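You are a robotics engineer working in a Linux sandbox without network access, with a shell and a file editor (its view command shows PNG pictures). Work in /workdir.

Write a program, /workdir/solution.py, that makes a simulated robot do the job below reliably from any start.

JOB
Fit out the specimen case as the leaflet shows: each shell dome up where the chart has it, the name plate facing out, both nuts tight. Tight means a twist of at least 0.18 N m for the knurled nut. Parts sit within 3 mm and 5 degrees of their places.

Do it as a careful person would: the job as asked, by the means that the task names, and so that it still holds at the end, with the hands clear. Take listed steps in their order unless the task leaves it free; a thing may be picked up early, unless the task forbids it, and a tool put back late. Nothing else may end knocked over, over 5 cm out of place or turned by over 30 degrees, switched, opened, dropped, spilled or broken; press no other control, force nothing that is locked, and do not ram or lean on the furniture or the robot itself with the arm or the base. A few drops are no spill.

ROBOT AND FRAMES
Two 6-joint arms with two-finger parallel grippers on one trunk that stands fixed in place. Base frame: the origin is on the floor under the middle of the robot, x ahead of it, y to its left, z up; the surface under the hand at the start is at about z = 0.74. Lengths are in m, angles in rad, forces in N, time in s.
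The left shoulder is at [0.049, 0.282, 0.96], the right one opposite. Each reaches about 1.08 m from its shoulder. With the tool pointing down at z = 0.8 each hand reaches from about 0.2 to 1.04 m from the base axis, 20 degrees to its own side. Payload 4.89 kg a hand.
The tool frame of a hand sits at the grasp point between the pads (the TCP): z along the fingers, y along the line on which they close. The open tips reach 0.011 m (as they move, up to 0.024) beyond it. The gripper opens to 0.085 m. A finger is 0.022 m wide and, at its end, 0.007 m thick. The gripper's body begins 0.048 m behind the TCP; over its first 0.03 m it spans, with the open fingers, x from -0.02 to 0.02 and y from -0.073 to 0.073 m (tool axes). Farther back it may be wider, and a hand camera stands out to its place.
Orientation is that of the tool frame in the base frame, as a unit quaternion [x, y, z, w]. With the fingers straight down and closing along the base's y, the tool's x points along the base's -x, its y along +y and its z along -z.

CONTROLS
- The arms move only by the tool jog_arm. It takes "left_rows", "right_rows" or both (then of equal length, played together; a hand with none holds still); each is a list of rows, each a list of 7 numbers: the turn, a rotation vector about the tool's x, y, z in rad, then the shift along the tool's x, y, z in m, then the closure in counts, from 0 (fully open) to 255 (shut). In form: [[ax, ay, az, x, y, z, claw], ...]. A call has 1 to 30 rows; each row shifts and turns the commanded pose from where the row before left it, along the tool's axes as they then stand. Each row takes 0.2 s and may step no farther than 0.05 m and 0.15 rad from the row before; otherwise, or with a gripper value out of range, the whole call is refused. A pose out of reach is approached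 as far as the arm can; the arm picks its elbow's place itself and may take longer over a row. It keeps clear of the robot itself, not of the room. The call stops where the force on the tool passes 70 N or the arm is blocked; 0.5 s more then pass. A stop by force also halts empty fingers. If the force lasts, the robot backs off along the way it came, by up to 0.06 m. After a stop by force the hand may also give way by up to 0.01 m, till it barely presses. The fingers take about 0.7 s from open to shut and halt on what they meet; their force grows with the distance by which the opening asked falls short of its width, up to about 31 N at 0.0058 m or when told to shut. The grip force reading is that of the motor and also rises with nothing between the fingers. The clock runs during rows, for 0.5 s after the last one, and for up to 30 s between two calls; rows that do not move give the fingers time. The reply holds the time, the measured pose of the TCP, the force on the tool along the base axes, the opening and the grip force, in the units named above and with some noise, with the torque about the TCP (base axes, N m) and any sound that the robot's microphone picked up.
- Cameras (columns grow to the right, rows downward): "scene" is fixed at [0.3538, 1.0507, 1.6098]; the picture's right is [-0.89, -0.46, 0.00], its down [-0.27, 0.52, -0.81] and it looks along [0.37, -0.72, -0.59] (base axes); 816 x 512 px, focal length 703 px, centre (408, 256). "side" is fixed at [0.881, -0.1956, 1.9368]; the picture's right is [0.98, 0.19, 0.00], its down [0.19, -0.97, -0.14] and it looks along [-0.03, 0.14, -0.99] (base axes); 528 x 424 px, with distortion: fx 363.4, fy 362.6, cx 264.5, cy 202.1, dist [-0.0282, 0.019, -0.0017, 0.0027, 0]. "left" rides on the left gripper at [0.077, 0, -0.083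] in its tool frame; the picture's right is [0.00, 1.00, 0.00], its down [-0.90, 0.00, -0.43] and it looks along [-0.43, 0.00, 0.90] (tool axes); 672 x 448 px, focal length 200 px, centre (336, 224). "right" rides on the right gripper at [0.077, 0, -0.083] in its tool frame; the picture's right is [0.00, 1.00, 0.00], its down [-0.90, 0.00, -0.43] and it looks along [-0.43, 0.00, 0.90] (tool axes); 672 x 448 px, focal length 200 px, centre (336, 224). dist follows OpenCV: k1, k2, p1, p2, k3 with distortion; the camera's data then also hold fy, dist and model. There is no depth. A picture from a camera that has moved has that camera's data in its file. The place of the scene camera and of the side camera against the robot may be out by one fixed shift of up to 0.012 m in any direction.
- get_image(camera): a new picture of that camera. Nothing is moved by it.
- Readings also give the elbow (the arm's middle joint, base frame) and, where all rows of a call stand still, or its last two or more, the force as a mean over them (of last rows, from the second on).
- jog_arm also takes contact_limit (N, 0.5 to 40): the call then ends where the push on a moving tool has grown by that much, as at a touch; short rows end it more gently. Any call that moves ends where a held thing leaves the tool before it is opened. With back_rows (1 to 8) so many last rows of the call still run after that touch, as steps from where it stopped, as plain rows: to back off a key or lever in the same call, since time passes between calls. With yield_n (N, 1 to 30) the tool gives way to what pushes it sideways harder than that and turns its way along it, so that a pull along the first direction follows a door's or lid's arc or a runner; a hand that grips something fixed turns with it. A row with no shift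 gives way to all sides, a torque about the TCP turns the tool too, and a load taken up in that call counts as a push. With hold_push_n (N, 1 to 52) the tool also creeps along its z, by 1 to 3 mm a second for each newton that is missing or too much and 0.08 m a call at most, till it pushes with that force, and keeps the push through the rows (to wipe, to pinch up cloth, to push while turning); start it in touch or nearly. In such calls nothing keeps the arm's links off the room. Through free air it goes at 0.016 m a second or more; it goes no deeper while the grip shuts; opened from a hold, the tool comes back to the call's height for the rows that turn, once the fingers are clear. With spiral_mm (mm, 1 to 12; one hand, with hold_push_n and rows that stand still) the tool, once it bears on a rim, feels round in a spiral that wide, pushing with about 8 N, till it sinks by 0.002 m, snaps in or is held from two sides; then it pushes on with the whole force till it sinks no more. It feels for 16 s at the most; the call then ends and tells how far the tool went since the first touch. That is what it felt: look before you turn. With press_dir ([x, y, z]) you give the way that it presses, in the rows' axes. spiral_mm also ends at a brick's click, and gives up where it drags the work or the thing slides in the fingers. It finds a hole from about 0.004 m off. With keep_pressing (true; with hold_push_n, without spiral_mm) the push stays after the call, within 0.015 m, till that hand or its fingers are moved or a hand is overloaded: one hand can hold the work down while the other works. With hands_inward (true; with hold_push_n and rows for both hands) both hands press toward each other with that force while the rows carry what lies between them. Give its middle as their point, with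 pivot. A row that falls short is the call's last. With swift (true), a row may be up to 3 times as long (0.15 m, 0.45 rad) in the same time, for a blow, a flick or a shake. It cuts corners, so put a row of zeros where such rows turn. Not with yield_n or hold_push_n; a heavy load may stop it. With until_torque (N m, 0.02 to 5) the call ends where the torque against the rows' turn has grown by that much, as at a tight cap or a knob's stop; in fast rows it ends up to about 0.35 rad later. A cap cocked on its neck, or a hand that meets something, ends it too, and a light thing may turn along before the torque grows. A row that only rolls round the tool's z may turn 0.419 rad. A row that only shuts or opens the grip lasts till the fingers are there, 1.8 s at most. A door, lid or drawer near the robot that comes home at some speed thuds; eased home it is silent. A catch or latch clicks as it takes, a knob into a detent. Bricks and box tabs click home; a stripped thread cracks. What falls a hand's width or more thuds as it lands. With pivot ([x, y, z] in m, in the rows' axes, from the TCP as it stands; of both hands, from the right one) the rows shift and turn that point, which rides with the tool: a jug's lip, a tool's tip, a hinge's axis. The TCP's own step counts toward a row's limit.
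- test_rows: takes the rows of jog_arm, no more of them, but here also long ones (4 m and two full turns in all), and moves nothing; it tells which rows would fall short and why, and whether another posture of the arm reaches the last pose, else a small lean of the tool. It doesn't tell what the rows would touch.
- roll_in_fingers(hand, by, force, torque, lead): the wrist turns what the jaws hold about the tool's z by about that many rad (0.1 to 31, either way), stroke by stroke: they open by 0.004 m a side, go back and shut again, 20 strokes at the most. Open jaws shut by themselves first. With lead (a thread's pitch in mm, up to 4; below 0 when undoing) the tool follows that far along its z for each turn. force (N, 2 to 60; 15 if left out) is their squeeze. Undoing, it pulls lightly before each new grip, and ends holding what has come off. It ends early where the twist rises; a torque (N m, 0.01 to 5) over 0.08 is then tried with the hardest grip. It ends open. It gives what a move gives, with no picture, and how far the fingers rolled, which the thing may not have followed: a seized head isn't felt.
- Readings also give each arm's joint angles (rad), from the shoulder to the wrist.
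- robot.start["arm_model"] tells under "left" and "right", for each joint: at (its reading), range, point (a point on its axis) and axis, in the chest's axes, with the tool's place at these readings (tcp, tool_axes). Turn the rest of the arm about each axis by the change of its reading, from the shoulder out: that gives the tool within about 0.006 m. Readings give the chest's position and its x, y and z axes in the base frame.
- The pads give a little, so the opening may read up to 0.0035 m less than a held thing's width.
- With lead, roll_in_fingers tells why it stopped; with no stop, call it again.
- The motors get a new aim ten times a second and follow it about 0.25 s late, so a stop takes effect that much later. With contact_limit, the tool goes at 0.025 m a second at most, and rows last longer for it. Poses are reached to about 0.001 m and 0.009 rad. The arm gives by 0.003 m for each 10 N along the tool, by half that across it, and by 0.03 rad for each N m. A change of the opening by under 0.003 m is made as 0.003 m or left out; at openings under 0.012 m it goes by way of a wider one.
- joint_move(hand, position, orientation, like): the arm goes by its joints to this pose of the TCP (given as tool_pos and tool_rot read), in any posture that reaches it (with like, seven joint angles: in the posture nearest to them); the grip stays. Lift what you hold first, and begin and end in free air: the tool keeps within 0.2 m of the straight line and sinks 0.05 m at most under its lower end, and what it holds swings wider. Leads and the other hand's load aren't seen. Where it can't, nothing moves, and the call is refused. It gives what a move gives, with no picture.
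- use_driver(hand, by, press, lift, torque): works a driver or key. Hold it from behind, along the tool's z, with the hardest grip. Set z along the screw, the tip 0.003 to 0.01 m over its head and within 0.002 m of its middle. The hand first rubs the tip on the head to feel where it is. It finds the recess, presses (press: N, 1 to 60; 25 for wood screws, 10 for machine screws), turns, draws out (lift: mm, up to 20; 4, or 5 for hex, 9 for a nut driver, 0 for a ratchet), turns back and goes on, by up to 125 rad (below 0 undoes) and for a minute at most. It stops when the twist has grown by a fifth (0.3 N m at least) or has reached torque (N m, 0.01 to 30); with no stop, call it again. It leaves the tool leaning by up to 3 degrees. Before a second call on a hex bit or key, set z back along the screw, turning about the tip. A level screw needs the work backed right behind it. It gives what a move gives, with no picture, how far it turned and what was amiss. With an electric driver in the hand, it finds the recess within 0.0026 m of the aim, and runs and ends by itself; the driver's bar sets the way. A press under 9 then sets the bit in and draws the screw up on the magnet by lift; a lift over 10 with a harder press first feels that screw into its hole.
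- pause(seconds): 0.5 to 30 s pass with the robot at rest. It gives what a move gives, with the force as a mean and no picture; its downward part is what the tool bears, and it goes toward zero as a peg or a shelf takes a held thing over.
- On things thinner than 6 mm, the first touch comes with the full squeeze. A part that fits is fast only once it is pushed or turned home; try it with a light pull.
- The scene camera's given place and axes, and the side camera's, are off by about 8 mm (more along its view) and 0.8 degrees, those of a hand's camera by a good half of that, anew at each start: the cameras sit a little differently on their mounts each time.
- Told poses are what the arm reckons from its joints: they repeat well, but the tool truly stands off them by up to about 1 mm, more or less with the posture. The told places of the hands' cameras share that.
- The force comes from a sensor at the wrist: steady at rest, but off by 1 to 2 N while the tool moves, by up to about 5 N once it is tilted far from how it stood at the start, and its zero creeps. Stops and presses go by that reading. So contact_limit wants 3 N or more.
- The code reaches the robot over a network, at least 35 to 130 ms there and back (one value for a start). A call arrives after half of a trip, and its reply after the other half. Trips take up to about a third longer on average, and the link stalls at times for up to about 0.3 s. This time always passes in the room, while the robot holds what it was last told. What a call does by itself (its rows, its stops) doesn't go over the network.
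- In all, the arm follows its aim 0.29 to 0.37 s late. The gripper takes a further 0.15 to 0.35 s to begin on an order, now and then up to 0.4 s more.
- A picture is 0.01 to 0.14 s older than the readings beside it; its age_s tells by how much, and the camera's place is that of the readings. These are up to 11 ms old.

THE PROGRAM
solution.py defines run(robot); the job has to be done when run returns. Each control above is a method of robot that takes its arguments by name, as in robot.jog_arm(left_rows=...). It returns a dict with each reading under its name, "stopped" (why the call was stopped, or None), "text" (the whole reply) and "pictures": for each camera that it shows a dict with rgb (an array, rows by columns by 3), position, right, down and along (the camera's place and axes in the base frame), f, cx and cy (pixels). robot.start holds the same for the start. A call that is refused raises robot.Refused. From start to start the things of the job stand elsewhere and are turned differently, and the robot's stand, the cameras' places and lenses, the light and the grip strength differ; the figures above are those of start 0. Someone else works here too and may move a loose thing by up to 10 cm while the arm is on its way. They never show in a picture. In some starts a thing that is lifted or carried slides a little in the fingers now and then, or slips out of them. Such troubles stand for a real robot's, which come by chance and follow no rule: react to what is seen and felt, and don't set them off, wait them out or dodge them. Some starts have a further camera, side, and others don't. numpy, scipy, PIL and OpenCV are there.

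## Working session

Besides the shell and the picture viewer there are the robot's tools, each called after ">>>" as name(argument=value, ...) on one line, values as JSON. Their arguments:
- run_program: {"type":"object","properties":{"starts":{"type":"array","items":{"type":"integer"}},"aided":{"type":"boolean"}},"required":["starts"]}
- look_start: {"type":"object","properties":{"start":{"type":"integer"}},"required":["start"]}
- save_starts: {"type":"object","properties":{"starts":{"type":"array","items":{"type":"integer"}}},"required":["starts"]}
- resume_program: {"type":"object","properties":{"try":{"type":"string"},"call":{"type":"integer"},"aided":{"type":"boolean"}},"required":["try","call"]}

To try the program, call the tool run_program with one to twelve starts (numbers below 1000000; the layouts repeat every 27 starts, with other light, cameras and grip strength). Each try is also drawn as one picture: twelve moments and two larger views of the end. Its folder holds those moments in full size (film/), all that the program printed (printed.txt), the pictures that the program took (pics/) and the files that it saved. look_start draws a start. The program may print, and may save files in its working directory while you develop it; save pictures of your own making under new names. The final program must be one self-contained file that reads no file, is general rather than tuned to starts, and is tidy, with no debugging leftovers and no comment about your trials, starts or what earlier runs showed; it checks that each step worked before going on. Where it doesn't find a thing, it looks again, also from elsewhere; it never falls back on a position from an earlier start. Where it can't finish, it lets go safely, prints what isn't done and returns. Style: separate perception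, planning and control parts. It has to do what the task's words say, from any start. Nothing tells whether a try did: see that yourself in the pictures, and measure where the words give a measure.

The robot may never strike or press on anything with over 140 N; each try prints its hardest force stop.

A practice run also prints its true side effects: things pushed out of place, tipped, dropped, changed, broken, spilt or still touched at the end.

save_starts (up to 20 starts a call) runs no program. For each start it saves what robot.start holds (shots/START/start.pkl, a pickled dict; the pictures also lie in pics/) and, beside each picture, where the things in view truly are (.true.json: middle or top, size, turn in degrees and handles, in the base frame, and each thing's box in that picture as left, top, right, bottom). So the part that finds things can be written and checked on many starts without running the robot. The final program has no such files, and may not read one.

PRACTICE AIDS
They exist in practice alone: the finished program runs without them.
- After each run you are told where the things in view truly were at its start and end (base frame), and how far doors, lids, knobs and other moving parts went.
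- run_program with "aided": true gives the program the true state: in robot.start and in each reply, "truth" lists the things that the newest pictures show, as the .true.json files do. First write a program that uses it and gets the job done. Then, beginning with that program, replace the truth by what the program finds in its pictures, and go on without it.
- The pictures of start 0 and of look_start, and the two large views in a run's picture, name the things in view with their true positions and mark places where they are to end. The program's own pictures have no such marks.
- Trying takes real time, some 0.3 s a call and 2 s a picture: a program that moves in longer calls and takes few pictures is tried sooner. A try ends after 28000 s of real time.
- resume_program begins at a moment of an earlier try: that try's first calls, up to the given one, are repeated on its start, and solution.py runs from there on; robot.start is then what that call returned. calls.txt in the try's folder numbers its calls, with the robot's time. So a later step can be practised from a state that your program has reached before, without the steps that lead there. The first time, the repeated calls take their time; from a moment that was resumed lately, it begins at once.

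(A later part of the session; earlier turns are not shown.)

```bash
cd /workdir/dev; cat src/f_ctl.py; sed -n 1,330p src/g_job.py
```

```text
# ======================================================================================
# Control
# ======================================================================================


class Trouble(Exception):
    """A step didn't work."""


class Hand:
    """One arm with its gripper and camera.

    Jogs are relative, so the commanded pose is tracked in `aim`. The body that the fingers hold is the `load`;
    its pose follows the hand until it is let go or lost.
    """

    DEAD_BAND = np.array([0.0007] * 3 + [0.006] * 3)

    def __init__(self, robot, side):
        self.robot, self.side, self.camera = robot, side, Camera()
        self.load = self.last_load = self.in_hand = None
        self._read(robot.start)
        self.aim, self.opening = self.pose, self.gap

    def _read(self, reply):
        rotation = Rotation.from_quat(reply[f"{self.side}_tool_rot"]).as_matrix()
        self.pose = rigid(rotation, reply[f"{self.side}_tool_pos"])
        self.gap, self.squeeze = reply[f"{self.side}_finger_gap"], reply[f"{self.side}_finger_force"]
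        self.joints = reply[f"{self.side}_joint angles"]
        if self.load:
            self.load.pose = self.pose @ self.in_hand
            if not self.pinching or "left the tool" in (reply["stopped"] or ""):
                self.load = None

    def _call(self, control, **arguments):
        """Returns why the call was stopped, or None."""
        try:
            reply = control(**arguments)
        except self.robot.Refused as refusal:
            raise Trouble(f"the robot refused: {refusal}") from refusal
        self._read(reply)
        return reply["stopped"]

    def offset_from(self, pose):
        """The measured pose less the given one: three shifts and three turns, in the base's axes."""
        return np.r_[self.pose[:3, 3] - pose[:3, 3], turn_vector(self.pose[:3, :3] @ pose[:3, :3].T)]

    def _jog(self, way, **options):
        """Plays a way that begins at the aim. Returns why it was stopped, or None."""
        claw = int(np.clip(round((0.0853 - self.opening) / 0.000333), 0, 255))
        steps = [inverse(start) @ end for start, end in zip(way, way[1:])]
        rows = [[*map(float, turn_vector(step[:3, :3])), *map(float, step[:3, 3]), claw] for step in steps]
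        stopped = self._call(self.robot.jog_arm, **{f"{self.side}_rows": rows}, **options)
        aim = way[-1]
        if stopped:
            passed = way_through(way, 0.0005)
            aim = min(passed, key=lambda pose: np.linalg.norm(self.offset_from(pose) * (1, 1, 1, 0.1, 0.1, 0.1)))
        offset = self.offset_from(aim)
        offset -= np.clip(offset, -self.DEAD_BAND, self.DEAD_BAND)
        self.aim = rigid(turn(offset[3:]) @ aim[:3, :3], aim[:3, 3] + offset[:3])
        return stopped

    def move(self, *poses, step=0.04, **options):
        """Goes through the poses in straight lines. Returns why it was stopped, or None."""
        way = way_through([self.aim, *poses], step)[1:]
        for first in range(0, len(way), 28):
            stopped = self._jog([self.aim] + way[first:first + 28], **options)
            if stopped:
                return stopped
        return None

    def go(self, *poses, step=0.04):
        """A move through free air, which nothing should stop."""
        stopped = self.move(*poses, step=step)
        if stopped:
            raise Trouble(f"the {self.side} hand was {stopped}")

    def rise(self, height, step=0.04):
        self.go(raised(self.aim, height), step=step)

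    def travel(self, pose, z=CLEAR_Z, step=0.04):
        self.go(*over_the_top(self.side, self.aim, pose, z), step=step)

    def tool_at(self, place):
        """The pose of the tool that brings its load to that place."""
        return place @ inverse(self.in_hand)

    def carry(self, end, way=None):
        """Takes the load along a way, or else above all that stands on the table, and feels its way down to the end."""
        self.check_hold()
        z = CARRY_Z + end[2, 3] - (end @ self.in_hand)[2, 3]
        self.go(*(way or over_the_top(self.side, self.aim, end, z)[:-1]), step=0.02)
        self.check_hold()
        if np.linalg.norm((end - self.aim)[:3, 3]) > 2 * MM and self.touch(end, 8, 0.005):
            self.rise(0.003)
        self.check_hold()

    def touch(self, pose, limit=4.0, step=0.0025):
        """Feels its way toward the pose. Returns how far short of it the hand ended."""
        stopped = self.move(pose, step=step, contact_limit=limit)
        return float(np.linalg.norm(self.offset_from(pose)[:3])) if stopped else 0.0

    def set_opening(self, opening):
        self.opening = opening
        if self._jog([self.aim, self.aim]):
            self._jog([self.aim, self.aim])

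    @property
    def pinching(self):
        return self.opening == 0 and self.gap > 1.5 * MM

    def grasp(self, body, least, most):
        """Shuts the fingers on a body, whose width between them has to lie within these bounds."""
        self.set_opening(0)
        if not least < self.gap < most:
            self.set_opening(min(self.gap + 0.008, OPEN))
            raise Trouble(f"the {self.side} hand missed its grip")
        self.load = self.last_load = body
        self.in_hand = inverse(self.pose) @ body.pose

    def check_hold(self):
        if not self.load:
            raise Trouble(f"the {self.side} hand lost what it held")

    def load_is_at(self, pose):
        """Corrects the grip by what was seen or felt."""
        self.check_hold()
        self.load.pose, self.in_hand = pose, inverse(self.pose) @ pose

    def screw(self, angle, lead, torque):
        """Turns what the jaws hold, stroke by stroke, and ends open. Returns whether the twist stopped it."""
        self.load = None
        stopped = self._call(self.robot.roll_in_fingers, hand=self.side, by=angle, lead=lead, torque=torque)
        self.aim, self.opening = self.pose, self.gap
        return any(word in (stopped or "") for word in ("torque", "too hard"))

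    def unwind(self):
        """Rolls the upright tool back to yaw 0, the way round that the wrist allows."""
        shares = np.linspace(0, 1, 15) * (self.joints[0] - self.joints[-1])
        self._jog([self.aim @ flat(0, 0, share) for share in shares])

    def look(self):
        picture = self.robot.get_image(camera=self.side)["pictures"][self.side]
        return View(picture, self.camera, self.pose[:3, 3], self.gap)


# ======================================================================================
# The job
# ======================================================================================

NEAR_TABLE = np.array([0.02, 0.02, 0.001, 0.003, 0.003, 0.1])
LID_IN_FINGERS = np.array([0.003, 0.003, 0.003, 0.03, 0.02, 0.03])
STRIP_IN_FINGERS = np.array([0, 0.001, 0, 0, 0, 0.01])
LOOKOUTS = {"left": ((0.88, 0.2, 0.92), (0.86, 0.45, 0.95), (0.74, 0.36, 0.92), (0.9, -0.02, 0.98)),
            "right": ((0.74, -0.1, 0.93), (0.88, -0.28, 0.95), (0.74, -0.3, 0.93), (0.9, 0.08, 0.98))}
LID_SLIDES = steps_within((0, 6 * MM, 6 * MM, 6 * DEG, 0, 9 * DEG), (1, 7, 7, 9, 1, 37))


class Job:
    def __init__(self, robot):
        self.left, self.right = Hand(robot, "left"), Hand(robot, "right")
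        self.case = self.case_start = self.work = self.lid = self.rack = None
        self.strips, self.in_rack, self.seated, self.empty_places = [], [], [], []
        self.pieces, self.felt, self.on_studs, self.searched, self.fallen = {}, {}, {}, set(), set()

    # ---- Shared steps

    def park(self, hand):
        pose = tool_pose(0.56, 0.5 * SIDES[hand.side], 0.98)
        if distance(hand.aim, pose) > 0.01:
            hand.opening = OPEN
            hand.travel(pose)

    def take_turn(self, hand):
        """Gets the other hand out of the way."""
        self.park(self.left if hand is self.right else self.right)
        return hand

    def look_from(self, hand, pose):
        hand.opening = OPEN
        hand.travel(pulled_in(hand.side, pose))
        return hand.look()

    def refit(self, body, view, others=()):
        """Finds the case or the lid again: near where it was, unless it clearly matches better farther off."""
        start, body.freedom, fits = body.pose, NEAR_TABLE, []
        pattern, name = (CASE_PATTERN, "case") if body is self.case else (LID_PATTERN, "lid")
        for wide in (False, True):
            if wide:
                yaws = yaw_of(start) + np.arange(-20, 20.1, 1.5) * DEG
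                body.pose, _ = slide_pattern(pattern, [view], Grid.around(start, 0.33, 2 * MM), yaws, (), start[2, 3])
            fit([body, *others], [view], (6, 4, 2.5, 1.5, 1.5))
            note("refit", name, wide, ps(body.pose), body.support, body.seen, "moved", distance(start, body.pose) / MM)
            if body.seen > 40 and body.support > (0.45 if distance(start, body.pose) < 3 * MM else 0.72):
                fits.append((body.support - 0.08 * wide, at_height(levelled(body.pose), start[2, 3])))
                if body.support > 0.78:
                    break
        body.pose = max(fits, key=itemgetter(0))[1] if fits else start
        if not fits:
            raise Trouble(f"the {name} is not where it was")

    def see_case(self, hand):
        over = shifted(self.case.pose, (0, 0.1 * SIDES[hand.side], 0))
        self.refit(self.case, self.look_from(hand, look_pose(hand.side, over, 0.2)))

    def find_again(self, body):
        """Finds a strip or the lid that has left its place or the fingers. Returns its uppermost face."""
        self.see_case(self.right)
        stations = ((0, 0, 0.2), (0, 0.09, 0.175), (0, -0.09, 0.175), (-0.07, 0, 0.175))
        views = [self.look_from(self.right, look_pose("right", shifted(body.pose, (dx, dy, 0)), height))
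                 for dx, dy, height in stations]
        face, merit, pose = find_fallen(body, views, self.in_rack + self.seated)
        note("fallen", FACES[body.shape].index(face), merit, ps(pose), "tilt", turn_vector(levelled(pose)[:3, :3].T @ pose[:3, :3]) / DEG, "from", ps(body.pose))
        if merit < 0.3:
            raise Trouble("a part that is not in its place wasn't found")
        if body is not self.lid and face is FACES[body.shape][0]:
            pose = levelled(pose)
        body.pose = pose @ inverse(face.frame)
        return face

    def fixtures(self):
        return [Body(CASE_BULK, self.case.pose), Body(LID_BULK, self.lid.pose), Body(RACK_BULK, self.rack)]

    def obstacles(self, but=None):
        return ([Body(CASE_BULK, self.case.pose), Body(STUDS_BULK, self.case.pose), Body(LID_RELIEF, self.lid.pose),
                 Body(RACK_BULK, self.rack), *self.in_rack]
                + [body for piece, body in self.pieces.items() if piece is not but])

    def in_case(self, pose):
        return lies_over(pose, self.fixtures()[0])

    def on_ground(self, pose):
        """The level pose on what lies below this one."""
        heights = np.array([TABLE + CASE_FLOOR, self.lid.pose[2, 3] + GLASS_TOP, TABLE + RACK_TOP])
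        under = [lies_over(pose, body) for body in self.fixtures()]
        return at_height(levelled(pose), heights[under].max(initial=TABLE))

    # ---- Getting to know the table

    def find_case(self):
        for x, y in ((0.82, -0.08), (0.74, -0.2), (0.8, 0.06), (0.8, -0.35)):
            view = self.look_from(self.right, tool_pose(x, y, 0.98))
            pose, score = find_pattern(CASE_PATTERN, [view], -90 * DEG)
            note("search", ps(pose), score)
            if score > 0.5:
                return pose, view
        raise Trouble("the case wasn't found")

    def calibrated(self, views, rough):
        case = calibrate(views, rough)
        note("camera", ms(views[0].camera), case.support, ps(case.pose))
        if case.support < 0.75:
            raise Trouble("a camera could not be calibrated")
        return case

    def survey(self):
        self.take_turn(self.right)
        rough, first = self.find_case()
        x, y = rough[:2, 3]
        stations = ((-0.11, -0.32, 0.97, 0), (-0.12, -0.05, 0.89, 0), (-0.13, -0.06, 0.92, -80), (-0.13, 0.02, 0.92, 80))
        views = [first] + [self.look_from(self.right, tool_pose(x + dx, y + dy, z, yaw * DEG))
                           for dx, dy, z, yaw in stations]
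        self.case = self.calibrated(views, rough)
        if not holder_shows(views, self.case.pose):
            self.case.pose = self.case.pose @ flat(0, 0, np.pi)

        self.lid = Body(LID, find_pattern(LID_PATTERN, views[:1], -90 * DEG, [self.case])[0], ON_TABLE)
        self.refit(self.lid, views[0])
        self.case_start, self.work = self.case.pose, self.lid.pose
        self.rack, score = find_pattern(RACK_PATTERN, views[:3], 0, [self.case])
        note("case", ps(self.case.pose), "rack", ps(self.rack), score)
        if score < 0.5:
            raise Trouble("the rack wasn't found")
        self.strips = ([Body(LONG_DIVIDER, self.rack @ RACK_LONG, ON_TABLE / 5)]
                       + [Body(SHORT_DIVIDER, self.rack @ pose, ON_TABLE / 5) for pose in RACK_SHORTS]
                       + [Body(PLATE, self.rack @ RACK_PLATE, ON_TABLE / 5)])
        self.in_rack = list(self.strips)
        fit(self.in_rack, views[:2], (2.5, 2, 1.5))

        self.take_turn(self.left)
        stations = ((-0.12, 0.12, 0.9, 0), (-0.14, 0.12, 0.92, -80), (-0.14, 0.14, 0.92, 70), (-0.11, 0.26, 0.96, 0))
        self.calibrated([self.look_from(self.left, tool_pose(x + dx, y + dy, z, yaw * DEG))
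                         for dx, dy, z, yaw in stations], self.case.pose)

    # ---- The lid and the case change places, so that the hands can work upright on the case

    def grip_knob(self, target):
        """Grips the lid such that the hand can bring it to the target."""
        hand = self.take_turn(self.right)
        height = self.lid.pose[2, 3] - TABLE
        if min(abs(height), abs(height - CASE_TOP)) > 2 * MM:
            self.find_again(self.lid)
        else:
            self.refit(self.lid, self.look_from(hand, look_pose("right", self.lid.pose, 0.19 + height)))
        grip = first_in_reach("right", knob_grips(), [self.lid.pose, target], 0.05)
        if grip is None:
            raise Trouble("the lid is out of reach")
        hand.opening = 0.04
        hand.travel(raised(self.lid.pose @ grip, 0.025), CLEAR_Z + 0.02)
        if hand.touch(self.lid.pose @ grip) > 4 * MM:
            raise Trouble("the fingers met the lid from above")
        hand.grasp(self.lid, 19 * MM, 26 * MM)
        return hand

    def drag_case(self, target):
        hand, start = self.left, squared(self.case.pose)
        grip = first_in_reach("left", wall_grips(), [start, target], 0.03)
        if grip is None:
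            raise Trouble("the case is out of reach")
        hand.opening = 0.03
        hand.travel(raised(start @ grip, 0.03))
        if hand.touch(start @ grip) < 3 * MM:
            hand.grasp(self.case, 7 * MM, 15 * MM)
            hand.move(target @ grip, step=0.01, contact_limit=12)
            hand.set_opening(0.03)
            self.case.pose = at_height(levelled(self.case.pose), TABLE)
        hand.rise(0.04)

    def bring_case_near(self):
        hand = self.grip_knob(squared(self.case_start))
        aside = hand.tool_at(shifted(self.work, (0.02, -0.22, 0.066)))
        hand.carry(aside)
        for attempt in range(4):
            self.see_case(self.left)
            if distance(self.case.pose, self.work) < 0.015:
                break
            if attempt == 3:
                raise Trouble("the case could not be drawn near")
            self.drag_case(self.work)
        self.park(self.left)
        parking = lid_parking(self.case_start, self.case.pose)
        note("work", ps(self.work), "case", ps(self.case.pose), "parking", ps(parking))
        hand.carry(raised(hand.tool_at(parking), 0.008))
        hand.touch(raised(hand.tool_at(parking), -0.004), 3)
        hand.set_opening(0.04)
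        hand.rise(0.03)
        self.lid.pose = parking

    def recalibrate(self, hand):
        """Sharpens the calibration with pictures from close by."""
        self.take_turn(hand)
        side = SIDES[hand.side]
        stations = ((0.08 * side, 0.2, 0), (0.04 * side, 0.16, -85 * side), (-0.06 * side, 0.17, 0), (0, 0.16, 85 * side))
        views = [self.look_from(hand, look_pose(hand.side, shifted(self.case.pose, (0, dy, 0)), height, yaw * DEG))
                 for dy, height, yaw in stations]
        self.refit(self.case, views[0])
        case = Body(CASE, self.case.pose, ON_TABLE)
        fit([case], views, (3, 2, 1.5, 1.5), remount=True)
        note("camera", ms(hand.camera), case.support, ps(case.pose))
        self.case.pose = (case if case.support > 0.75 else self.calibrated(views, self.case.pose)).pose

    # ---- Dividers and name plate

    def grip_strip(self, hand, strip, grip):
        """Takes a standing strip by its faces."""
        tool = first_in_reach(hand.side, swayed(grip), [strip.pose], 0.03)
        if tool is None:
            raise Trouble("a part is out of reach")
        hand.opening = 0.018
        hand.travel(raised(strip.pose @ tool, 0.022))
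        if hand.touch(strip.pose @ tool, step=0.004) > 2 * MM:
            raise Trouble("the fingers met a part from above")
        hand.grasp(strip, 2.5 * MM, 6.5 * MM)
        hand.load_is_at(hand.pose @ inverse(grip))

    def take_by_edges(self, strip, face):
        hand, width = self.right, strip.shape.boxes[0, 1, 2]
        hand.opening = width + 0.012
        for tool, settled in edge_grips(strip, face):
            hand.travel(tool @ flat(0, 0, 0, -0.025))
            short = hand.touch(tool @ flat(0, 0, 0, 0.001), 3)
            note("edges", short / MM)
            if short < 4 * MM:
                hand.rise(0.0004)
                strip.pose = settled
                hand.grasp(strip, width - 4 * MM, width + 3 * MM)
                return
        raise Trouble("the fingers found no room beside a fallen part")

    def take_lying(self, strip, face, seat):
        """The right hand lifts a lying strip by its edges and tilts it; the left takes it over by its faces."""
        right, left = self.right, self.left
        if strip.shape is not PLATE:
            front = FACES[strip.shape][1]
            strip.pose, face = strip.pose @ face.frame @ inverse(front.frame), front
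        grips = [face_grip(strip, OFF_CENTRE + 0.02 * lean, yaw_of(face.frame), lean) for lean in LEANS]
        grip = first_in_reach("left", grips, [self.case.pose @ seat], 0.05)
        if grip is None:
            raise Trouble("the place for a fallen part is out of reach")
        self.take_by_edges(strip, face)
        right.carry(right.tool_at(HAND_OVER @ inverse(face.frame)))
        left.opening = 0.018
        left.travel(strip.pose @ grip @ flat(0, 0, 0, -0.04))
        left.touch(strip.pose @ grip, step=0.004)
        left.grasp(strip, 2.5 * MM, 10 * MM)
        right.set_opening(right.gap + 0.01)
        right.go(right.aim @ flat(0, 0, 0, -0.04))
        left.load_is_at(left.pose @ inverse(grip))
        return self.take_turn(left)

    def take_strip(self, strip, seat, along=0.0):
        """Returns the hand that holds the strip by its faces."""
        hand, grip = self.take_turn(self.right), face_grip(strip, along)
        if strip in self.in_rack:
            view = self.look_from(hand, look_pose("right", strip.pose @ flat(-0.03, 0), 0.175, yaw_of(strip.pose)))
            fit(self.in_rack, [view], (3, 2, 1.5, 1.5))
            note("rack fit", ps(strip.pose), strip.support)
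        undisturbed = strip in self.in_rack and strip.support > 0.55
        self.in_rack = [other for other in self.in_rack if other is not strip]
        if not undisturbed:
            face = self.find_again(strip)
            if face is not FACES[strip.shape][0]:
                return self.take_lying(strip, face, seat)
        self.grip_strip(hand, strip, grip)
        hand.rise(0.015, 0.008)
        return hand

    def line_up(self, hand, seat, tolerance, landmark=None):
        """Corrects the hand until a picture shows its load in line with the seat, a pose in the case."""
        for _ in range(4):
            hand.check_hold()
            part, view = hand.load, hand.look()
            part.pose = view.tool @ hand.in_hand
            if part is self.lid:
                hunt(part, view, LID_SLIDES, KNOB_MIDDLE)
            self.refit(self.case, view, [part, *self.seated])
            if landmark:
                part.pose = part.pose @ flat(end_shift(view, part, landmark, 12 * MM) or 0, 0)
            hand.in_hand, place = inverse(view.tool) @ part.pose, self.case.pose @ seat
            off = inverse(place) @ part.pose
            note("part", ps(off), part.support, part.seen, "grip", ps(inverse(hand.in_hand)), "tilt", turn_vector(off[:3, :3])[:2] / DEG)
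            if abs(off[:2, 3]).max() < tolerance and abs(yaw_of(off)) < tolerance / 0.12:
                return
            hand.go(at_height(place, 0) @ inverse(at_height(levelled(part.pose), 0)) @ view.tool)

    def rest_on_walls(self, hand, force):
        """Presses the strip that the hand holds on the walls below, which sets it level in the fingers."""
        if not hand.touch(raised(hand.aim, -0.032), force):
            raise Trouble("a part didn't come to rest on the walls")
        hand.load_is_at(at_height(levelled(hand.pose @ hand.in_hand), TABLE + CASE_TOP))

    def seat_divider(self, hand, seat, landmark):
        """Rubs a divider into its slots."""
        rim, beside = CASE_TOP - CASE_FLOOR, seat @ flat(0, 9 * MM)
        hand.carry(raised(hand.tool_at(self.case.pose @ beside), rim + 0.012))
        divider = hand.load
        divider.freedom = STRIP_IN_FINGERS
        self.line_up(hand, beside, 1.5 * MM, landmark)
        self.rest_on_walls(hand, 6)
        above = raised(hand.tool_at(self.case.pose @ seat), rim + 0.004)
        hand.go(raised(hand.aim, 0.004), above, step=0.005)
        self.line_up(hand, seat, 0.7 * MM, landmark)
        hand.rise(-0.0055, 0.003)
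        for _ in range(3):
            hand.go(*spiral(hand.aim, 2.2 * MM, 3 * MM))
            hand.touch(at_height(hand.aim, above[2, 3] - rim - 0.008), 8, 0.004)
            hand.check_hold()
            note("left", (divider.pose[2, 3] - TABLE - CASE_FLOOR) / MM, "grip", ps(inverse(self.case.pose @ seat) @ hand.pose))
            if divider.pose[2, 3] < TABLE + CASE_FLOOR + 4 * MM:
                hand.set_opening(0.016)
                hand.rise(0.04)
                self.seated.append(Body(divider.shape, self.case.pose @ seat))
                return
        raise Trouble("a divider didn't go down into its slots")

    def fit_long(self):
        seat = inverse(self.case.pose) @ squared(self.case.pose @ SEAT_LONG, 90 * DEG)
        self.seat_divider(self.take_strip(self.strips[0], seat), seat, -94 * MM)

    def fit_short(self, number):
        seat = sorted(SEAT_SHORTS, key=lambda seat: -(self.case.pose @ seat)[1, 3])[number]
        seat = inverse(self.case.pose) @ squared(self.case.pose @ seat, 0)
        self.seat_divider(self.take_strip(self.strips[1 + number], seat, OFF_CENTRE), seat, -72.5 * MM)

    def insert_plate(self, hand):
        """One corner goes down the wall into the holder and on to its end; the other follows, and the plate drops."""
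```

```bash
cd /workdir/dev; sed -n 331,830p src/g_job.py
```

```text
        on_wall = flat(0, -76 * MM, 0, CASE_TOP + 0.012)
        hand.carry(hand.tool_at(self.case.pose @ on_wall))
        self.refit(self.case, hand.look(), self.seated)
        hand.go(hand.tool_at(self.case.pose @ on_wall))
        self.rest_on_walls(hand, 0.5 * hand.squeeze)

        def corner_at(x, y, z, lean=6 * DEG):
            return hand.tool_at(self.case.pose @ plate_by_corner(x * MM, y * MM, z * MM, lean))

        hand.go(raised(hand.aim, 0.003), corner_at(24.5, -85, 41), corner_at(24.5, -85, 28), step=0.005)
        hand.go(corner_at(24.5, -80.2, 28), step=0.002)
        short = hand.touch(corner_at(24.5, -80.2, 21.5), 6, 0.0015)
        note("corner in", short / MM)
        if short > 1.5 * MM:
            hand.go(corner_at(24.5, -85, 28), corner_at(24.5, -85, 45), step=0.005)
            return False
        for _ in range(3):
            end = 36.7 - hand.touch(corner_at(36, -80.2, 21.5), 3, 0.001) / MM
            if end > 30.2:
                break
        note("end", end)
        hand.go(corner_at(end, -80.5, 21.5, 0), step=0.001)
        hand.touch(corner_at(end, -80.8, 14, 0), 4, 0.001)
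        hand.check_hold()
        note("plate", ps(inverse(self.case.pose @ SEAT_PLATE) @ hand.load.pose))
        hand.rise(0.001)
        hand.set_opening(0.015)
        return True

    def fit_plate(self):
        plate = self.strips[5]
        hand = self.take_strip(plate, SEAT_PLATE)
        for _ in range(4):
            if not self.insert_plate(hand):
                continue
            probe = self.case.pose @ SEAT_PLATE @ grip_at(0, 9 * MM, PLATE_HEIGHT, 0, 0, 0.015)
            hand.go(raised(hand.aim, 0.018), raised(probe, 0.022))
            proud = hand.touch(raised(probe, -0.004), 5) - 4 * MM
            hand.rise(0.03)
            note("proud", proud / MM)
            if proud < -3 * MM:
                raise Trouble("the name plate is not in its holder")
            if proud < 2.5 * MM:
                return
            plate.pose = raised(self.case.pose @ SEAT_PLATE, proud)
            self.grip_strip(hand, plate, grip_at(0, 0, max(31.5 * MM - proud, 17.5 * MM), 0, 0, 4 * MM))
        raise Trouble("the name plate didn't go into its holder")

    # ---- Shells and nuts

    def loose(self, pieces):
        return [piece for piece in pieces if piece not in self.pieces or not self.in_case(self.pieces[piece].pose)]

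    def overview(self, hand, wide):
        """Pictures of the table on a hand's side; a wide overview takes in the middle too."""
        y, side = (self.case.pose if hand is self.left else self.rack)[1, 3], hand.side
        stations = LOOKOUTS[side] if wide else LOOKOUTS[side][:3]
        return [self.look_from(self.take_turn(hand), tool_pose(x, y + dy, z)) for x, dy, z in stations]

    def search(self, pieces):
        """Maps the loose shells or nuts: the first time from their side of the table, then from all sides."""
        own, other = (self.right, self.left) if pieces is NUTS else (self.left, self.right)
        wide, strangers = own in self.searched, [body for piece, body in self.pieces.items() if piece not in pieces]
        blank = self.fixtures() + self.in_rack + self.empty_places + strangers
        views = (self.overview(other, wide) if wide else []) + self.overview(own, wide)
        self.searched.add(own)
        found = (dict(zip(self.loose(NUTS), find_nuts(views, blank))) if pieces is NUTS
                 else find_shells(views, self.loose(pieces), blank))
        note("found", wide, *(f"{piece.name} {ps(pose)}" for piece, pose in found.items()))
        self.pieces.update({piece: Body(piece.bulk, pose) for piece, pose in found.items()})

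    def rummage(self, piece):
        """Looks for a piece in the case and on and about the lid."""
        matches, blank = [], self.backdrop(piece) + list(self.pieces.values()) + self.empty_places
        for body, x in product((self.case, self.lid), (-0.09, 0.09)):
            place = self.on_ground(body.pose @ flat(x, 0))
            view = self.look_from(self.take_turn(self.right), look_pose("right", place, 0.2))
            matches.append(locate_piece(view, piece, place, 0.11, blank))
        pose, score = max(matches, key=itemgetter(1))
        note("rummage", piece.name, ps(pose), score)
        if score > 0.55:
            self.pieces[piece] = Body(piece.bulk, pose)

    def place_of(self, piece):
        if piece not in self.pieces:
            self.search(NUTS if piece in NUTS else list(SHELLS.values()))
        if piece not in self.pieces:
            self.rummage(piece)
        if piece not in self.pieces:
            self.empty_places = []
            raise Trouble(f"the {piece.name} wasn't found")
        return self.on_ground(self.pieces[piece].pose)

    def backdrop(self, piece):
        """The fitted parts that could be taken for a piece."""
        return [Body(LID_RELIEF, self.lid.pose)] if piece in NUTS else [self.case, *self.seated]

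    def sight(self, hand, piece):
        """Finds a piece exactly, from straight above."""
        for _ in range(4):
            rough = self.place_of(piece)
            lean = least_lean(hand.side, rough)
            view = self.look_from(hand, look_pose(hand.side, rough, 0.165 + 0.03 * (lean > 0), 0, lean))
            if piece not in NUTS and self.in_case(rough):
                self.refit(self.case, view, self.seated)
            rims = [rough] + [raised(rough, 0.65 * piece.height * MM)] * (piece in self.fallen)
            others = [body for other, body in self.pieces.items() if other is not piece]
            for radius, hidden in ((0.02, self.backdrop(piece)), (0.11, self.backdrop(piece) + others)):
                pose, score = max((locate_piece(view, piece, rim, radius, hidden) for rim in rims), key=itemgetter(1))
                note("sight", piece.name, radius, ps(pose), score, "in case", ps(inverse(self.case.pose) @ pose), self.true(piece, pose))
                if score > (0.42 if self.in_case(pose) or piece in self.fallen else 0.5):
                    break
            else:
                break
            self.pieces[piece].pose = self.on_ground(pose)
            if distance(pose, rough) < 0.012:
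                return
        self.empty_places = self.empty_places[-1:] + [self.pieces.pop(piece)]
        raise Trouble(f"the {piece.name} is not where it was")

    def feel_down(self, hand, pinch, height):
        """Lowers the open fingers round a piece. Returns how high over the ground they met something."""
        hand.opening = pinch.opening
        tool = raised(pinch.tool, tip_reach(pinch.opening) - tip_reach(pinch.width))
        hand.travel(raised(tool, height))
        short = hand.touch(raised(tool, -0.004), 3) - 0.004
        note("down", "width", pinch.width / MM, "opening", pinch.opening / MM, "room", pinch.room / MM, "high", short / MM, "yaw", tool_yaw(tool) / DEG)
        return short

    def pick_up(self, hand, piece, pinch):
        """Shuts the fingers, which draw the piece to the middle between them."""
        hand.rise(max(tip_reach(pinch.width) - tip_reach(pinch.opening), 0) + 0.0004)
        across = (pinch.tool[:3, 1] @ (hand.pose - pinch.tool)[:3, 3]) * pinch.tool[:3, 1]
        self.pieces[piece].pose = shifted(pinch.settled, across)
        hand.grasp(self.pieces[piece], 0.7 * piece.height * MM, OPEN)
        note("gap", hand.gap / MM)

    def take_piece(self, hand, piece):
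        """Takes a piece that lies in the open. Where the fingers have met something, they don't go again."""
        felt = self.felt.pop(piece, [])
        pinch = table_pinch(hand.side, piece, self.pieces[piece].pose, self.obstacles(piece) + felt, bool(felt))
        if self.feel_down(hand, pinch, 0.045 if felt else 0.03) > 0.005:
            self.felt[piece] = felt + finger_bulks(pinch)
            raise Trouble(f"the fingers met something beside the {piece.name}")
        self.pick_up(hand, piece, pinch)

    def take_from_cell(self, hand, shell):
        """Takes a shell, or, where a finger finds no room beside it, pushes it toward the middle of its cell."""
        pose = self.pieces[shell].pose
        cell = self.case.pose @ nearest_cell(inverse(self.case.pose) @ pose)
        pinch = cell_pinch(shell, pose, cell)
        if self.feel_down(hand, pinch, 0.036) < 0.0025:
            self.pick_up(hand, shell, pinch)
            return
        hand.rise(0.0004)
        hand.set_opening(np.clip(pinch.opening - 2 * distance(pose, pinch.settled), 0.013, pinch.opening - 0.004))
        hand.set_opening(pinch.opening)
        hand.rise(0.035)

    def carry_piece(self, hand, piece, end, via=()):
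        hand.carry(end, low_way(hand.side, [hand.aim, *via, end], hand.in_hand, self.obstacles(piece)))

    def put_down(self, hand, pose, play=4.5 * MM):
        """Lowers the load until it bears, and opens the fingers by that much."""
        short = hand.touch(raised(pose, -0.004), 3)
        note("put", short / MM, hand.gap / MM)
        hand.check_hold()
        hand.set_opening(hand.gap + play)
        hand.rise(0.035, 0.01)

    def set_aside(self, hand, piece, other, room=0.06):
        """Puts the piece that a hand holds where the other hand, which may be the same, can take it upright."""
        start = hand.load.pose
        spot = free_spot({hand.side, other.side}, start, self.obstacles(piece), room)
        pose = shifted(hand.pose, spot[:3, 3] - start[:3, 3])
        self.carry_piece(hand, piece, raised(pose, 0.02))
        self.put_down(hand, pose)

    def rake(self, hand, piece, start, end):
        """Draws a far piece over the table toward the robot."""
        hand.opening = RAKE_GAP
        hand.travel(raised(start, 0.03))
        short = hand.touch(raised(start, -0.004), 3)
        note("rake", short / MM, ps(start), ps(end))
        if short > 0.008:
            raise Trouble(f"the fingers met something behind the {piece.name}")
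        hand.rise(0.0012)
        way = end[:3, 3] - start[:3, 3]
        short = hand.touch(shifted(hand.aim, way), 6, 0.005)
        self.pieces[piece].pose = shifted(self.pieces[piece].pose, way * (1 - (short + 0.006) / np.linalg.norm(way)))
        hand.go(shifted(hand.aim, -0.012 * way / np.linalg.norm(way)), step=0.005)

    def hands_for(self, start, place):
        """The hand that takes a piece where it lies, and the hand that puts it in its place."""
        hands = (self.left, self.right)
        costs = {(taker, putter): least_lean(taker.side, start) + 9 * least_lean(putter.side, place)
                 + 0.01 * (taker is not putter) + 0.001 * (taker.aim[2, 3] > 0.97) for taker in hands for putter in hands}
        return min(costs, key=costs.get)

    def fetch(self, piece, place):
        """Sees to it that a piece lies in the case, or where a hand that reaches the place can take it upright."""
        for _ in range(5):
            hand, putter = self.hands_for(self.place_of(piece), place)
            self.sight(self.take_turn(hand), piece)
            pose = self.pieces[piece].pose
            far = least_lean(hand.side, pose) > 0
            if self.in_case(pose) or hand is putter and not far:
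                return hand, putter
            lane = far and rake_way(hand.side, piece, pose, self.obstacles(piece))
            if lane:
                self.rake(hand, piece, *lane)
            else:
                self.take_piece(hand, piece)
                self.set_aside(hand, piece, putter)
        raise Trouble(f"the {piece.name} could not be brought within reach")

    def take_shell(self, hand, shell):
        (self.take_from_cell if self.in_case(self.pieces[shell].pose) else self.take_piece)(hand, shell)

    def inspect(self, shell):
        """Looks at a shell on the open table from several sides. Returns its pose with its tilt."""
        place = self.pieces[shell].pose
        views = [self.look_from(self.left, look_pose("left", shifted(place, (dx, dy, 0)), 0.165))
                 for dx, dy in ((0, 0), (-0.02, 0.11), (-0.1, 0), (-0.02, -0.11))]
        pose = shell_attitude(views, shell, place)
        note("INSPECTED", shell.name, SPY[0].n, ps(place))
        note("attitude", shell.name, ps(pose), "tilt", tilt_of(pose) / DEG, self.true(shell, pose))
        return pose

    def turn_over(self, shell, grip):
        """Takes a shell by its rim with a leaning hand, and lets it go with the hand laid over the other way."""
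        hand = self.left
        hand.opening = shell.length * MM + 0.01
        hand.travel(raised(grip, 0.035))
        if hand.touch(grip, 3) > 5 * MM:
            raise Trouble(f"the hand met something beside the {shell.name}")
        hand.rise(0.001)
        hand.grasp(self.pieces[shell], 0.7 * shell.height * MM, OPEN)
        end = laying_pose(hand.pose, self.obstacles(shell))
        upright = [tool_pose(*pose[:2, 3], TABLE + 0.075, tool_yaw(pose)) for pose in (grip, end)]
        hand.carry(raised(end, 0.03), [raised(hand.aim, 0.03), *upright, raised(end, 0.045)])
        short = hand.touch(end, 3)
        note("laid", short / MM, hand.gap / MM)
        hand.check_hold()
        hand.set_opening(hand.gap + 0.02)
        hand.go(hand.aim @ flat(0.01, 0, 0, -0.04), raised(end, 0.06), raised(upright[1], 0.015), step=0.02)

    def right_shell(self, shell):
        """Sees to it that a shell that fell lies dome up on the table."""
        for _ in range(10):
            hand, _ = self.fetch(shell, flat(0.7, 0.5))
            grip, obstacles = None, self.obstacles(shell)
            if hand is self.left and clearance(self.pieces[shell].pose[None, :3, 3], obstacles)[0] > 0.04:
                pose = self.inspect(shell)
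                if pose[2, 2] > 0.5:
                    self.fallen.remove(shell)
                    return
                grip = turning_grip(shell, pose, obstacles)
            if grip is not None:
                self.turn_over(shell, grip)
                continue
            self.take_shell(hand, shell)
            if hand.load:
                self.set_aside(hand, shell, self.left, 0.15)
        raise Trouble(f"the {shell.name} could not be turned dome up")

    def tool_in_cell(self, hand, shell, slide):
        """The fingers open across an oblong shell; for a round one, along a diagonal or as they stand in the cell."""
        place, yaw = self.case.pose @ cell_seat(shell.name), tool_yaw(hand.aim)
        if shell.oblong:
            yaw += wrap(tool_yaw(hand.tool_at(place)) - yaw, np.pi)
        elif not slide:
            diagonals = wrap(yaw_of(self.case.pose) + np.array([DIAGONAL, -DIAGONAL]), np.pi)
            yaw = diagonals[abs(diagonals - yaw).argmin()]
        return tool_for(place, hand.in_hand, yaw if abs(yaw) < 110 * DEG else wrap(yaw, np.pi))

    def put_in_cell(self, hand, shell):
        slide = distance(hand.load.pose, self.case.pose @ cell_seat(shell.name)) < 0.025
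        if slide:
            hand.rise(0.001)
            hand.touch(at_height(self.tool_in_cell(hand, shell, slide), hand.aim[2, 3]), 4)
        else:
            above = CASE_TOP - CASE_FLOOR + 0.008
            over = raised(self.tool_in_cell(hand, shell, slide), above)
            self.carry_piece(hand, shell, over, lane_to(over, hand.aim, self.case.pose))
            self.refit(self.case, hand.look(), self.seated)
            hand.go(raised(self.tool_in_cell(hand, shell, slide), above - 0.004))
        self.put_down(hand, self.tool_in_cell(hand, shell, slide), (3.4 if shell.oblong else 4.5) * MM)

    def place_shell(self, shell, allowance):
        """The allowance is a share of the job's tolerance; it grows with each correction."""
        seat = cell_seat(shell.name)
        if shell in self.fallen:
            self.right_shell(shell)
        for leniency in (0, 0, 0.1, 0.2, 0.4, 0.8):
            hand, putter = self.fetch(shell, self.case.pose @ seat)
            pose = self.pieces[shell].pose
            off = misplacement(shell, pose, self.case.pose @ seat)
            if off < allowance + leniency:
                if off > 1:
                    print(f"The {shell.name} lies a little off its place.")
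                return
            self.take_shell(hand, shell)
            if not hand.load:
                continue
            if hand is putter and (not shell.oblong or hand.gap < (shell.width + 1.5) * MM):
                self.put_in_cell(hand, shell)
            else:
                self.set_aside(hand, shell, putter)
        raise Trouble(f"the {shell.name} didn't come to its place")

    # ---- Lid and nuts

    def fit_lid(self):
        seat = inverse(self.case.pose) @ squared(self.case.pose @ SEAT_LID)
        hand = self.grip_knob(self.case.pose @ seat)
        hand.go(pulled_in("right", raised(hand.aim, 0.02)), step=0.01)
        self.lid.freedom = LID_IN_FINGERS
        for radius in (2.2 * MM, 3 * MM, 3 * MM):
            hand.carry(raised(hand.tool_at(self.case.pose @ seat), STUD_TOP - CASE_TOP + 0.006))
            self.line_up(hand, seat, 0.7 * MM)
            hand.touch(raised(hand.aim, TABLE + STUD_TOP - 0.0015 - self.lid.pose[2, 3]), 3, 0.001)
            hand.go(*spiral(hand.aim, radius, 3 * MM))
            hand.touch(raised(hand.aim, -0.02), 8)
            hand.check_hold()
            note("lid", ps(inverse(self.case.pose @ seat) @ self.lid.pose))
            if self.lid.pose[2, 3] < TABLE + CASE_TOP + 2.5 * MM:
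                hand.set_opening(0.04)
                hand.rise(0.03)
                self.lid.pose, self.case.shape = self.case.pose @ seat, SHUT_CASE
                return
        raise Trouble("the lid didn't go down over the studs")

    def follow_case(self, view):
        """Finds the shut case again, and its lid with it."""
        self.refit(self.case, view)
        self.lid.pose = squared(self.case.pose @ SEAT_LID)

    def nut_seat(self, nut):
        return sorted(SEAT_NUTS, key=lambda seat: -(self.case.pose @ seat)[1, 3])[NUTS.index(nut)]

    def start_nut(self, nut):
        """Sets a nut on its stud, and keeps hold of it."""
        seat = self.nut_seat(nut)
        hand, _ = self.fetch(nut, self.case.pose @ seat)
        self.take_piece(hand, nut)
        above = at_height(seat, STUD_TOP + 0.006)
        over = raised(tool_for(self.case.pose @ above, hand.in_hand, 0), 0.01)
        self.carry_piece(hand, nut, over, lane_to(over, hand.aim, self.case.pose))
        self.follow_case(hand.look())
        hand.go(tool_for(self.case.pose @ above, hand.in_hand, 0))
        hand.touch(raised(hand.aim, -0.015), 3, 0.001)
        for radius in (2 * MM, 3.5 * MM, 3.5 * MM, None):
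            hand.check_hold()
            note("nut", ps(inverse(self.case.pose @ seat) @ hand.load.pose))
            sunk = TABLE + STUD_TOP - hand.load.pose[2, 3]
            if sunk > 3.5 * MM:
                return hand
            if not radius or sunk < -1.3 * MM:
                break
            hand.go(*spiral(hand.aim, radius, 1.5 * MM))
            hand.touch(raised(hand.aim, -0.009), 3, 0.001)
        self.set_aside(hand, nut, hand)
        raise Trouble("a nut didn't go onto its stud")

    def regrip_nut(self, nut):
        seat = self.nut_seat(nut)
        hand = self.take_turn(self.hands_for(self.case.pose @ seat, self.case.pose @ seat)[1])
        self.follow_case(self.look_from(hand, look_pose(hand.side, self.case.pose @ seat, 0.2)))
        self.pieces[nut].pose = raised(self.case.pose @ seat, self.on_studs[nut])
        grip = flat(*self.pieces[nut].pose[:2, 3], 0, self.pieces[nut].pose[2, 3]) @ grip_at(0, 0, 2 * MM, 0, 0, 0.026)
        hand.opening = 0.038
        hand.travel(raised(grip, 0.025))
        hand.touch(grip)
        hand.grasp(self.pieces[nut], 20 * MM, 30 * MM)
        return hand

    def fit_nut(self, nut):
        hand = self.regrip_nut(nut) if nut in self.on_studs else self.start_nut(nut)
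        self.on_studs[nut], torque = 0.0, nut_torque(hand.squeeze)
        tight = any(hand.screw(31, 1.0, torque) for _ in range(4))
        hand.unwind()
        if torque < MOST_TORQUE:
            hand.set_opening(0)
            hand.move(hand.aim @ flat(0, 0, 0.3), step=0.005, until_torque=MOST_TORQUE)
            hand.set_opening(0.036)
        probe = self.case.pose @ self.nut_seat(nut) @ grip_at(0, 0, NUT_HEIGHT, -yaw_of(self.case.pose), 0, 0.015)
        hand.rise(0.025)
        hand.set_opening(0.015)
        proud = self.on_studs[nut] = hand.touch(raised(probe, -0.006), 3) - 6 * MM
        hand.rise(0.03)
        note("proud", proud / MM, tight)
        if proud < -4 * MM:
            del self.on_studs[nut], self.pieces[nut]
            raise Trouble("a nut is not on its stud")
        if proud > 2.5 * MM or not tight:
            raise Trouble("a nut is not tight on the lid")

    def slide_case(self, place):
        """Slides the shut case by the knob of its lid."""
        target = squared(place @ SEAT_LID)
        hand = self.grip_knob(target)
        before = self.lid.pose
        hand.move(hand.tool_at(target), step=0.005, contact_limit=15)
        hand.set_opening(0.04)
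        hand.rise(0.03)
        self.lid.pose = at_height(levelled(self.lid.pose), target[2, 3])
        self.case.pose = self.lid.pose @ inverse(before) @ self.case.pose

    def bring_studs_near(self):
        place = studs_in_reach(self.case.pose, [self.pieces[nut] for nut in NUTS if nut in self.pieces])
        note("studs", ps(self.case.pose), ps(place))
        if distance(place, self.case.pose) > MM:
            self.slide_case(place)
            self.follow_case(self.look_from(self.right, look_pose("right", self.case.pose, 0.24)))

    # ---- The whole job

    def carry_off(self, hand):
        """Takes a hand's load over a free part of the table."""
        self.take_turn(hand)
        upright = tool_pose(0, 0, TABLE + 0.075, tool_yaw(hand.aim))
        extent = apply(upright @ hand.in_hand, np.linspace(*hand.load.shape.boxes[0], 9))
        obstacles = [body for body in self.obstacles() if body is not hand.load]
        spot = free_spot([hand.side], hand.aim, obstacles, 0.06, extent)
        hand.carry(shifted(upright, (*spot[:2, 3], 0)))

    def let_go(self):
        """Sets down what a hand still holds, and draws both hands back."""
        for hand in sorted((self.left, self.right), key=lambda hand: hand.pinching):
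            if hand.opening == 0:
                hand.set_opening(0)
            if hand.load not in (None, self.case, self.lid):
                with suppress(Trouble):
                    self.carry_off(hand)
            if hand.pinching:
                hand.touch(raised(hand.aim, -0.08), 3)
                hand.set_opening(hand.gap + 0.006)
            elif hand.opening == 0:
                self.fallen |= {piece for piece, body in self.pieces.items() if body is hand.last_load
                                and (body.pose - self.on_ground(body.pose))[2, 3] > 0.012}
            back = hand.aim @ flat(0, 0, 0, -0.03 * (hand.aim[2, 3] < 0.9))
            hand.move(*(pulled_in(hand.side, at_height(back, max(z, back[2, 3]))) for z in (0, CLEAR_Z)))

    def attempt(self, name, step, *arguments):
        try:
            step(*arguments)
        except (Trouble, ValueError) as trouble:
            print(f"{name}: {trouble}")
            note(traceback.format_exc() if isinstance(trouble, ValueError) else None)
            self.let_go()
            return False
        note(self.checkpoint(name))
        return True

    def finish(self, steps):
        """Tries each step, and comes back to those that failed. Returns the names of those that stay undone."""
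        for _ in range(3):
            steps = [step for step in steps if not (self.attempt(*step) or self.attempt(*step))]
        return [step[0] for step in steps]

    def stages(self):
        """The stages of the job in their order, each as a function that lists its steps."""
        def shells(what, allowance):
            return [(f"{what} {shell.name}", self.place_shell, shell, allowance)
                    for shell in filling_order(self.case.pose, self.pieces)]

        return {
            "finding the things": lambda: [("survey", self.survey)],
            "bringing the case within reach": lambda: [("case", self.bring_case_near)],
            "calibrating": lambda: [(f"{hand.side} camera", self.recalibrate, hand) for hand in (self.left, self.right)],
            "finding the loose things": lambda: [("search for the nuts", self.search, NUTS),
                                                 ("search for the shells", self.search, list(SHELLS.values()))],
            "the long divider": lambda: [("long divider", self.fit_long)],
            **{f"short divider {k + 1}": lambda k=k: [(f"short divider {k + 1}", self.fit_short, k)] for k in range(4)},
            "the shells": lambda: shells("placing the", 0.82),
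            "the name plate": lambda: [("name plate", self.fit_plate)],
            "checking the shells": lambda: shells("checking the", 1.0),
            "the lid": lambda: [("lid", self.fit_lid)],
            "bringing the studs within reach": lambda: [("studs", self.bring_studs_near)],
            "the nuts": lambda: [(nut.name, self.fit_nut, nut) for nut in NUTS],
            "putting the case back": lambda: [("finished case", self.slide_case, self.case_start)]}


def run(robot):
    job = Job(robot)
    stages = job.stages()
    for number, (stage, steps) in enumerate(stages.items()):
        undone = job.finish(steps())
        if undone:
            print(f"Not done: {', '.join(undone)}. Not begun: {', '.join(list(stages)[number + 1:]) or 'nothing'}.")
            break
    else:
        print("The case is fitted out.")
    job.finish([(f"parking the {hand.side} hand", job.park, hand) for hand in (job.left, job.right)])
```

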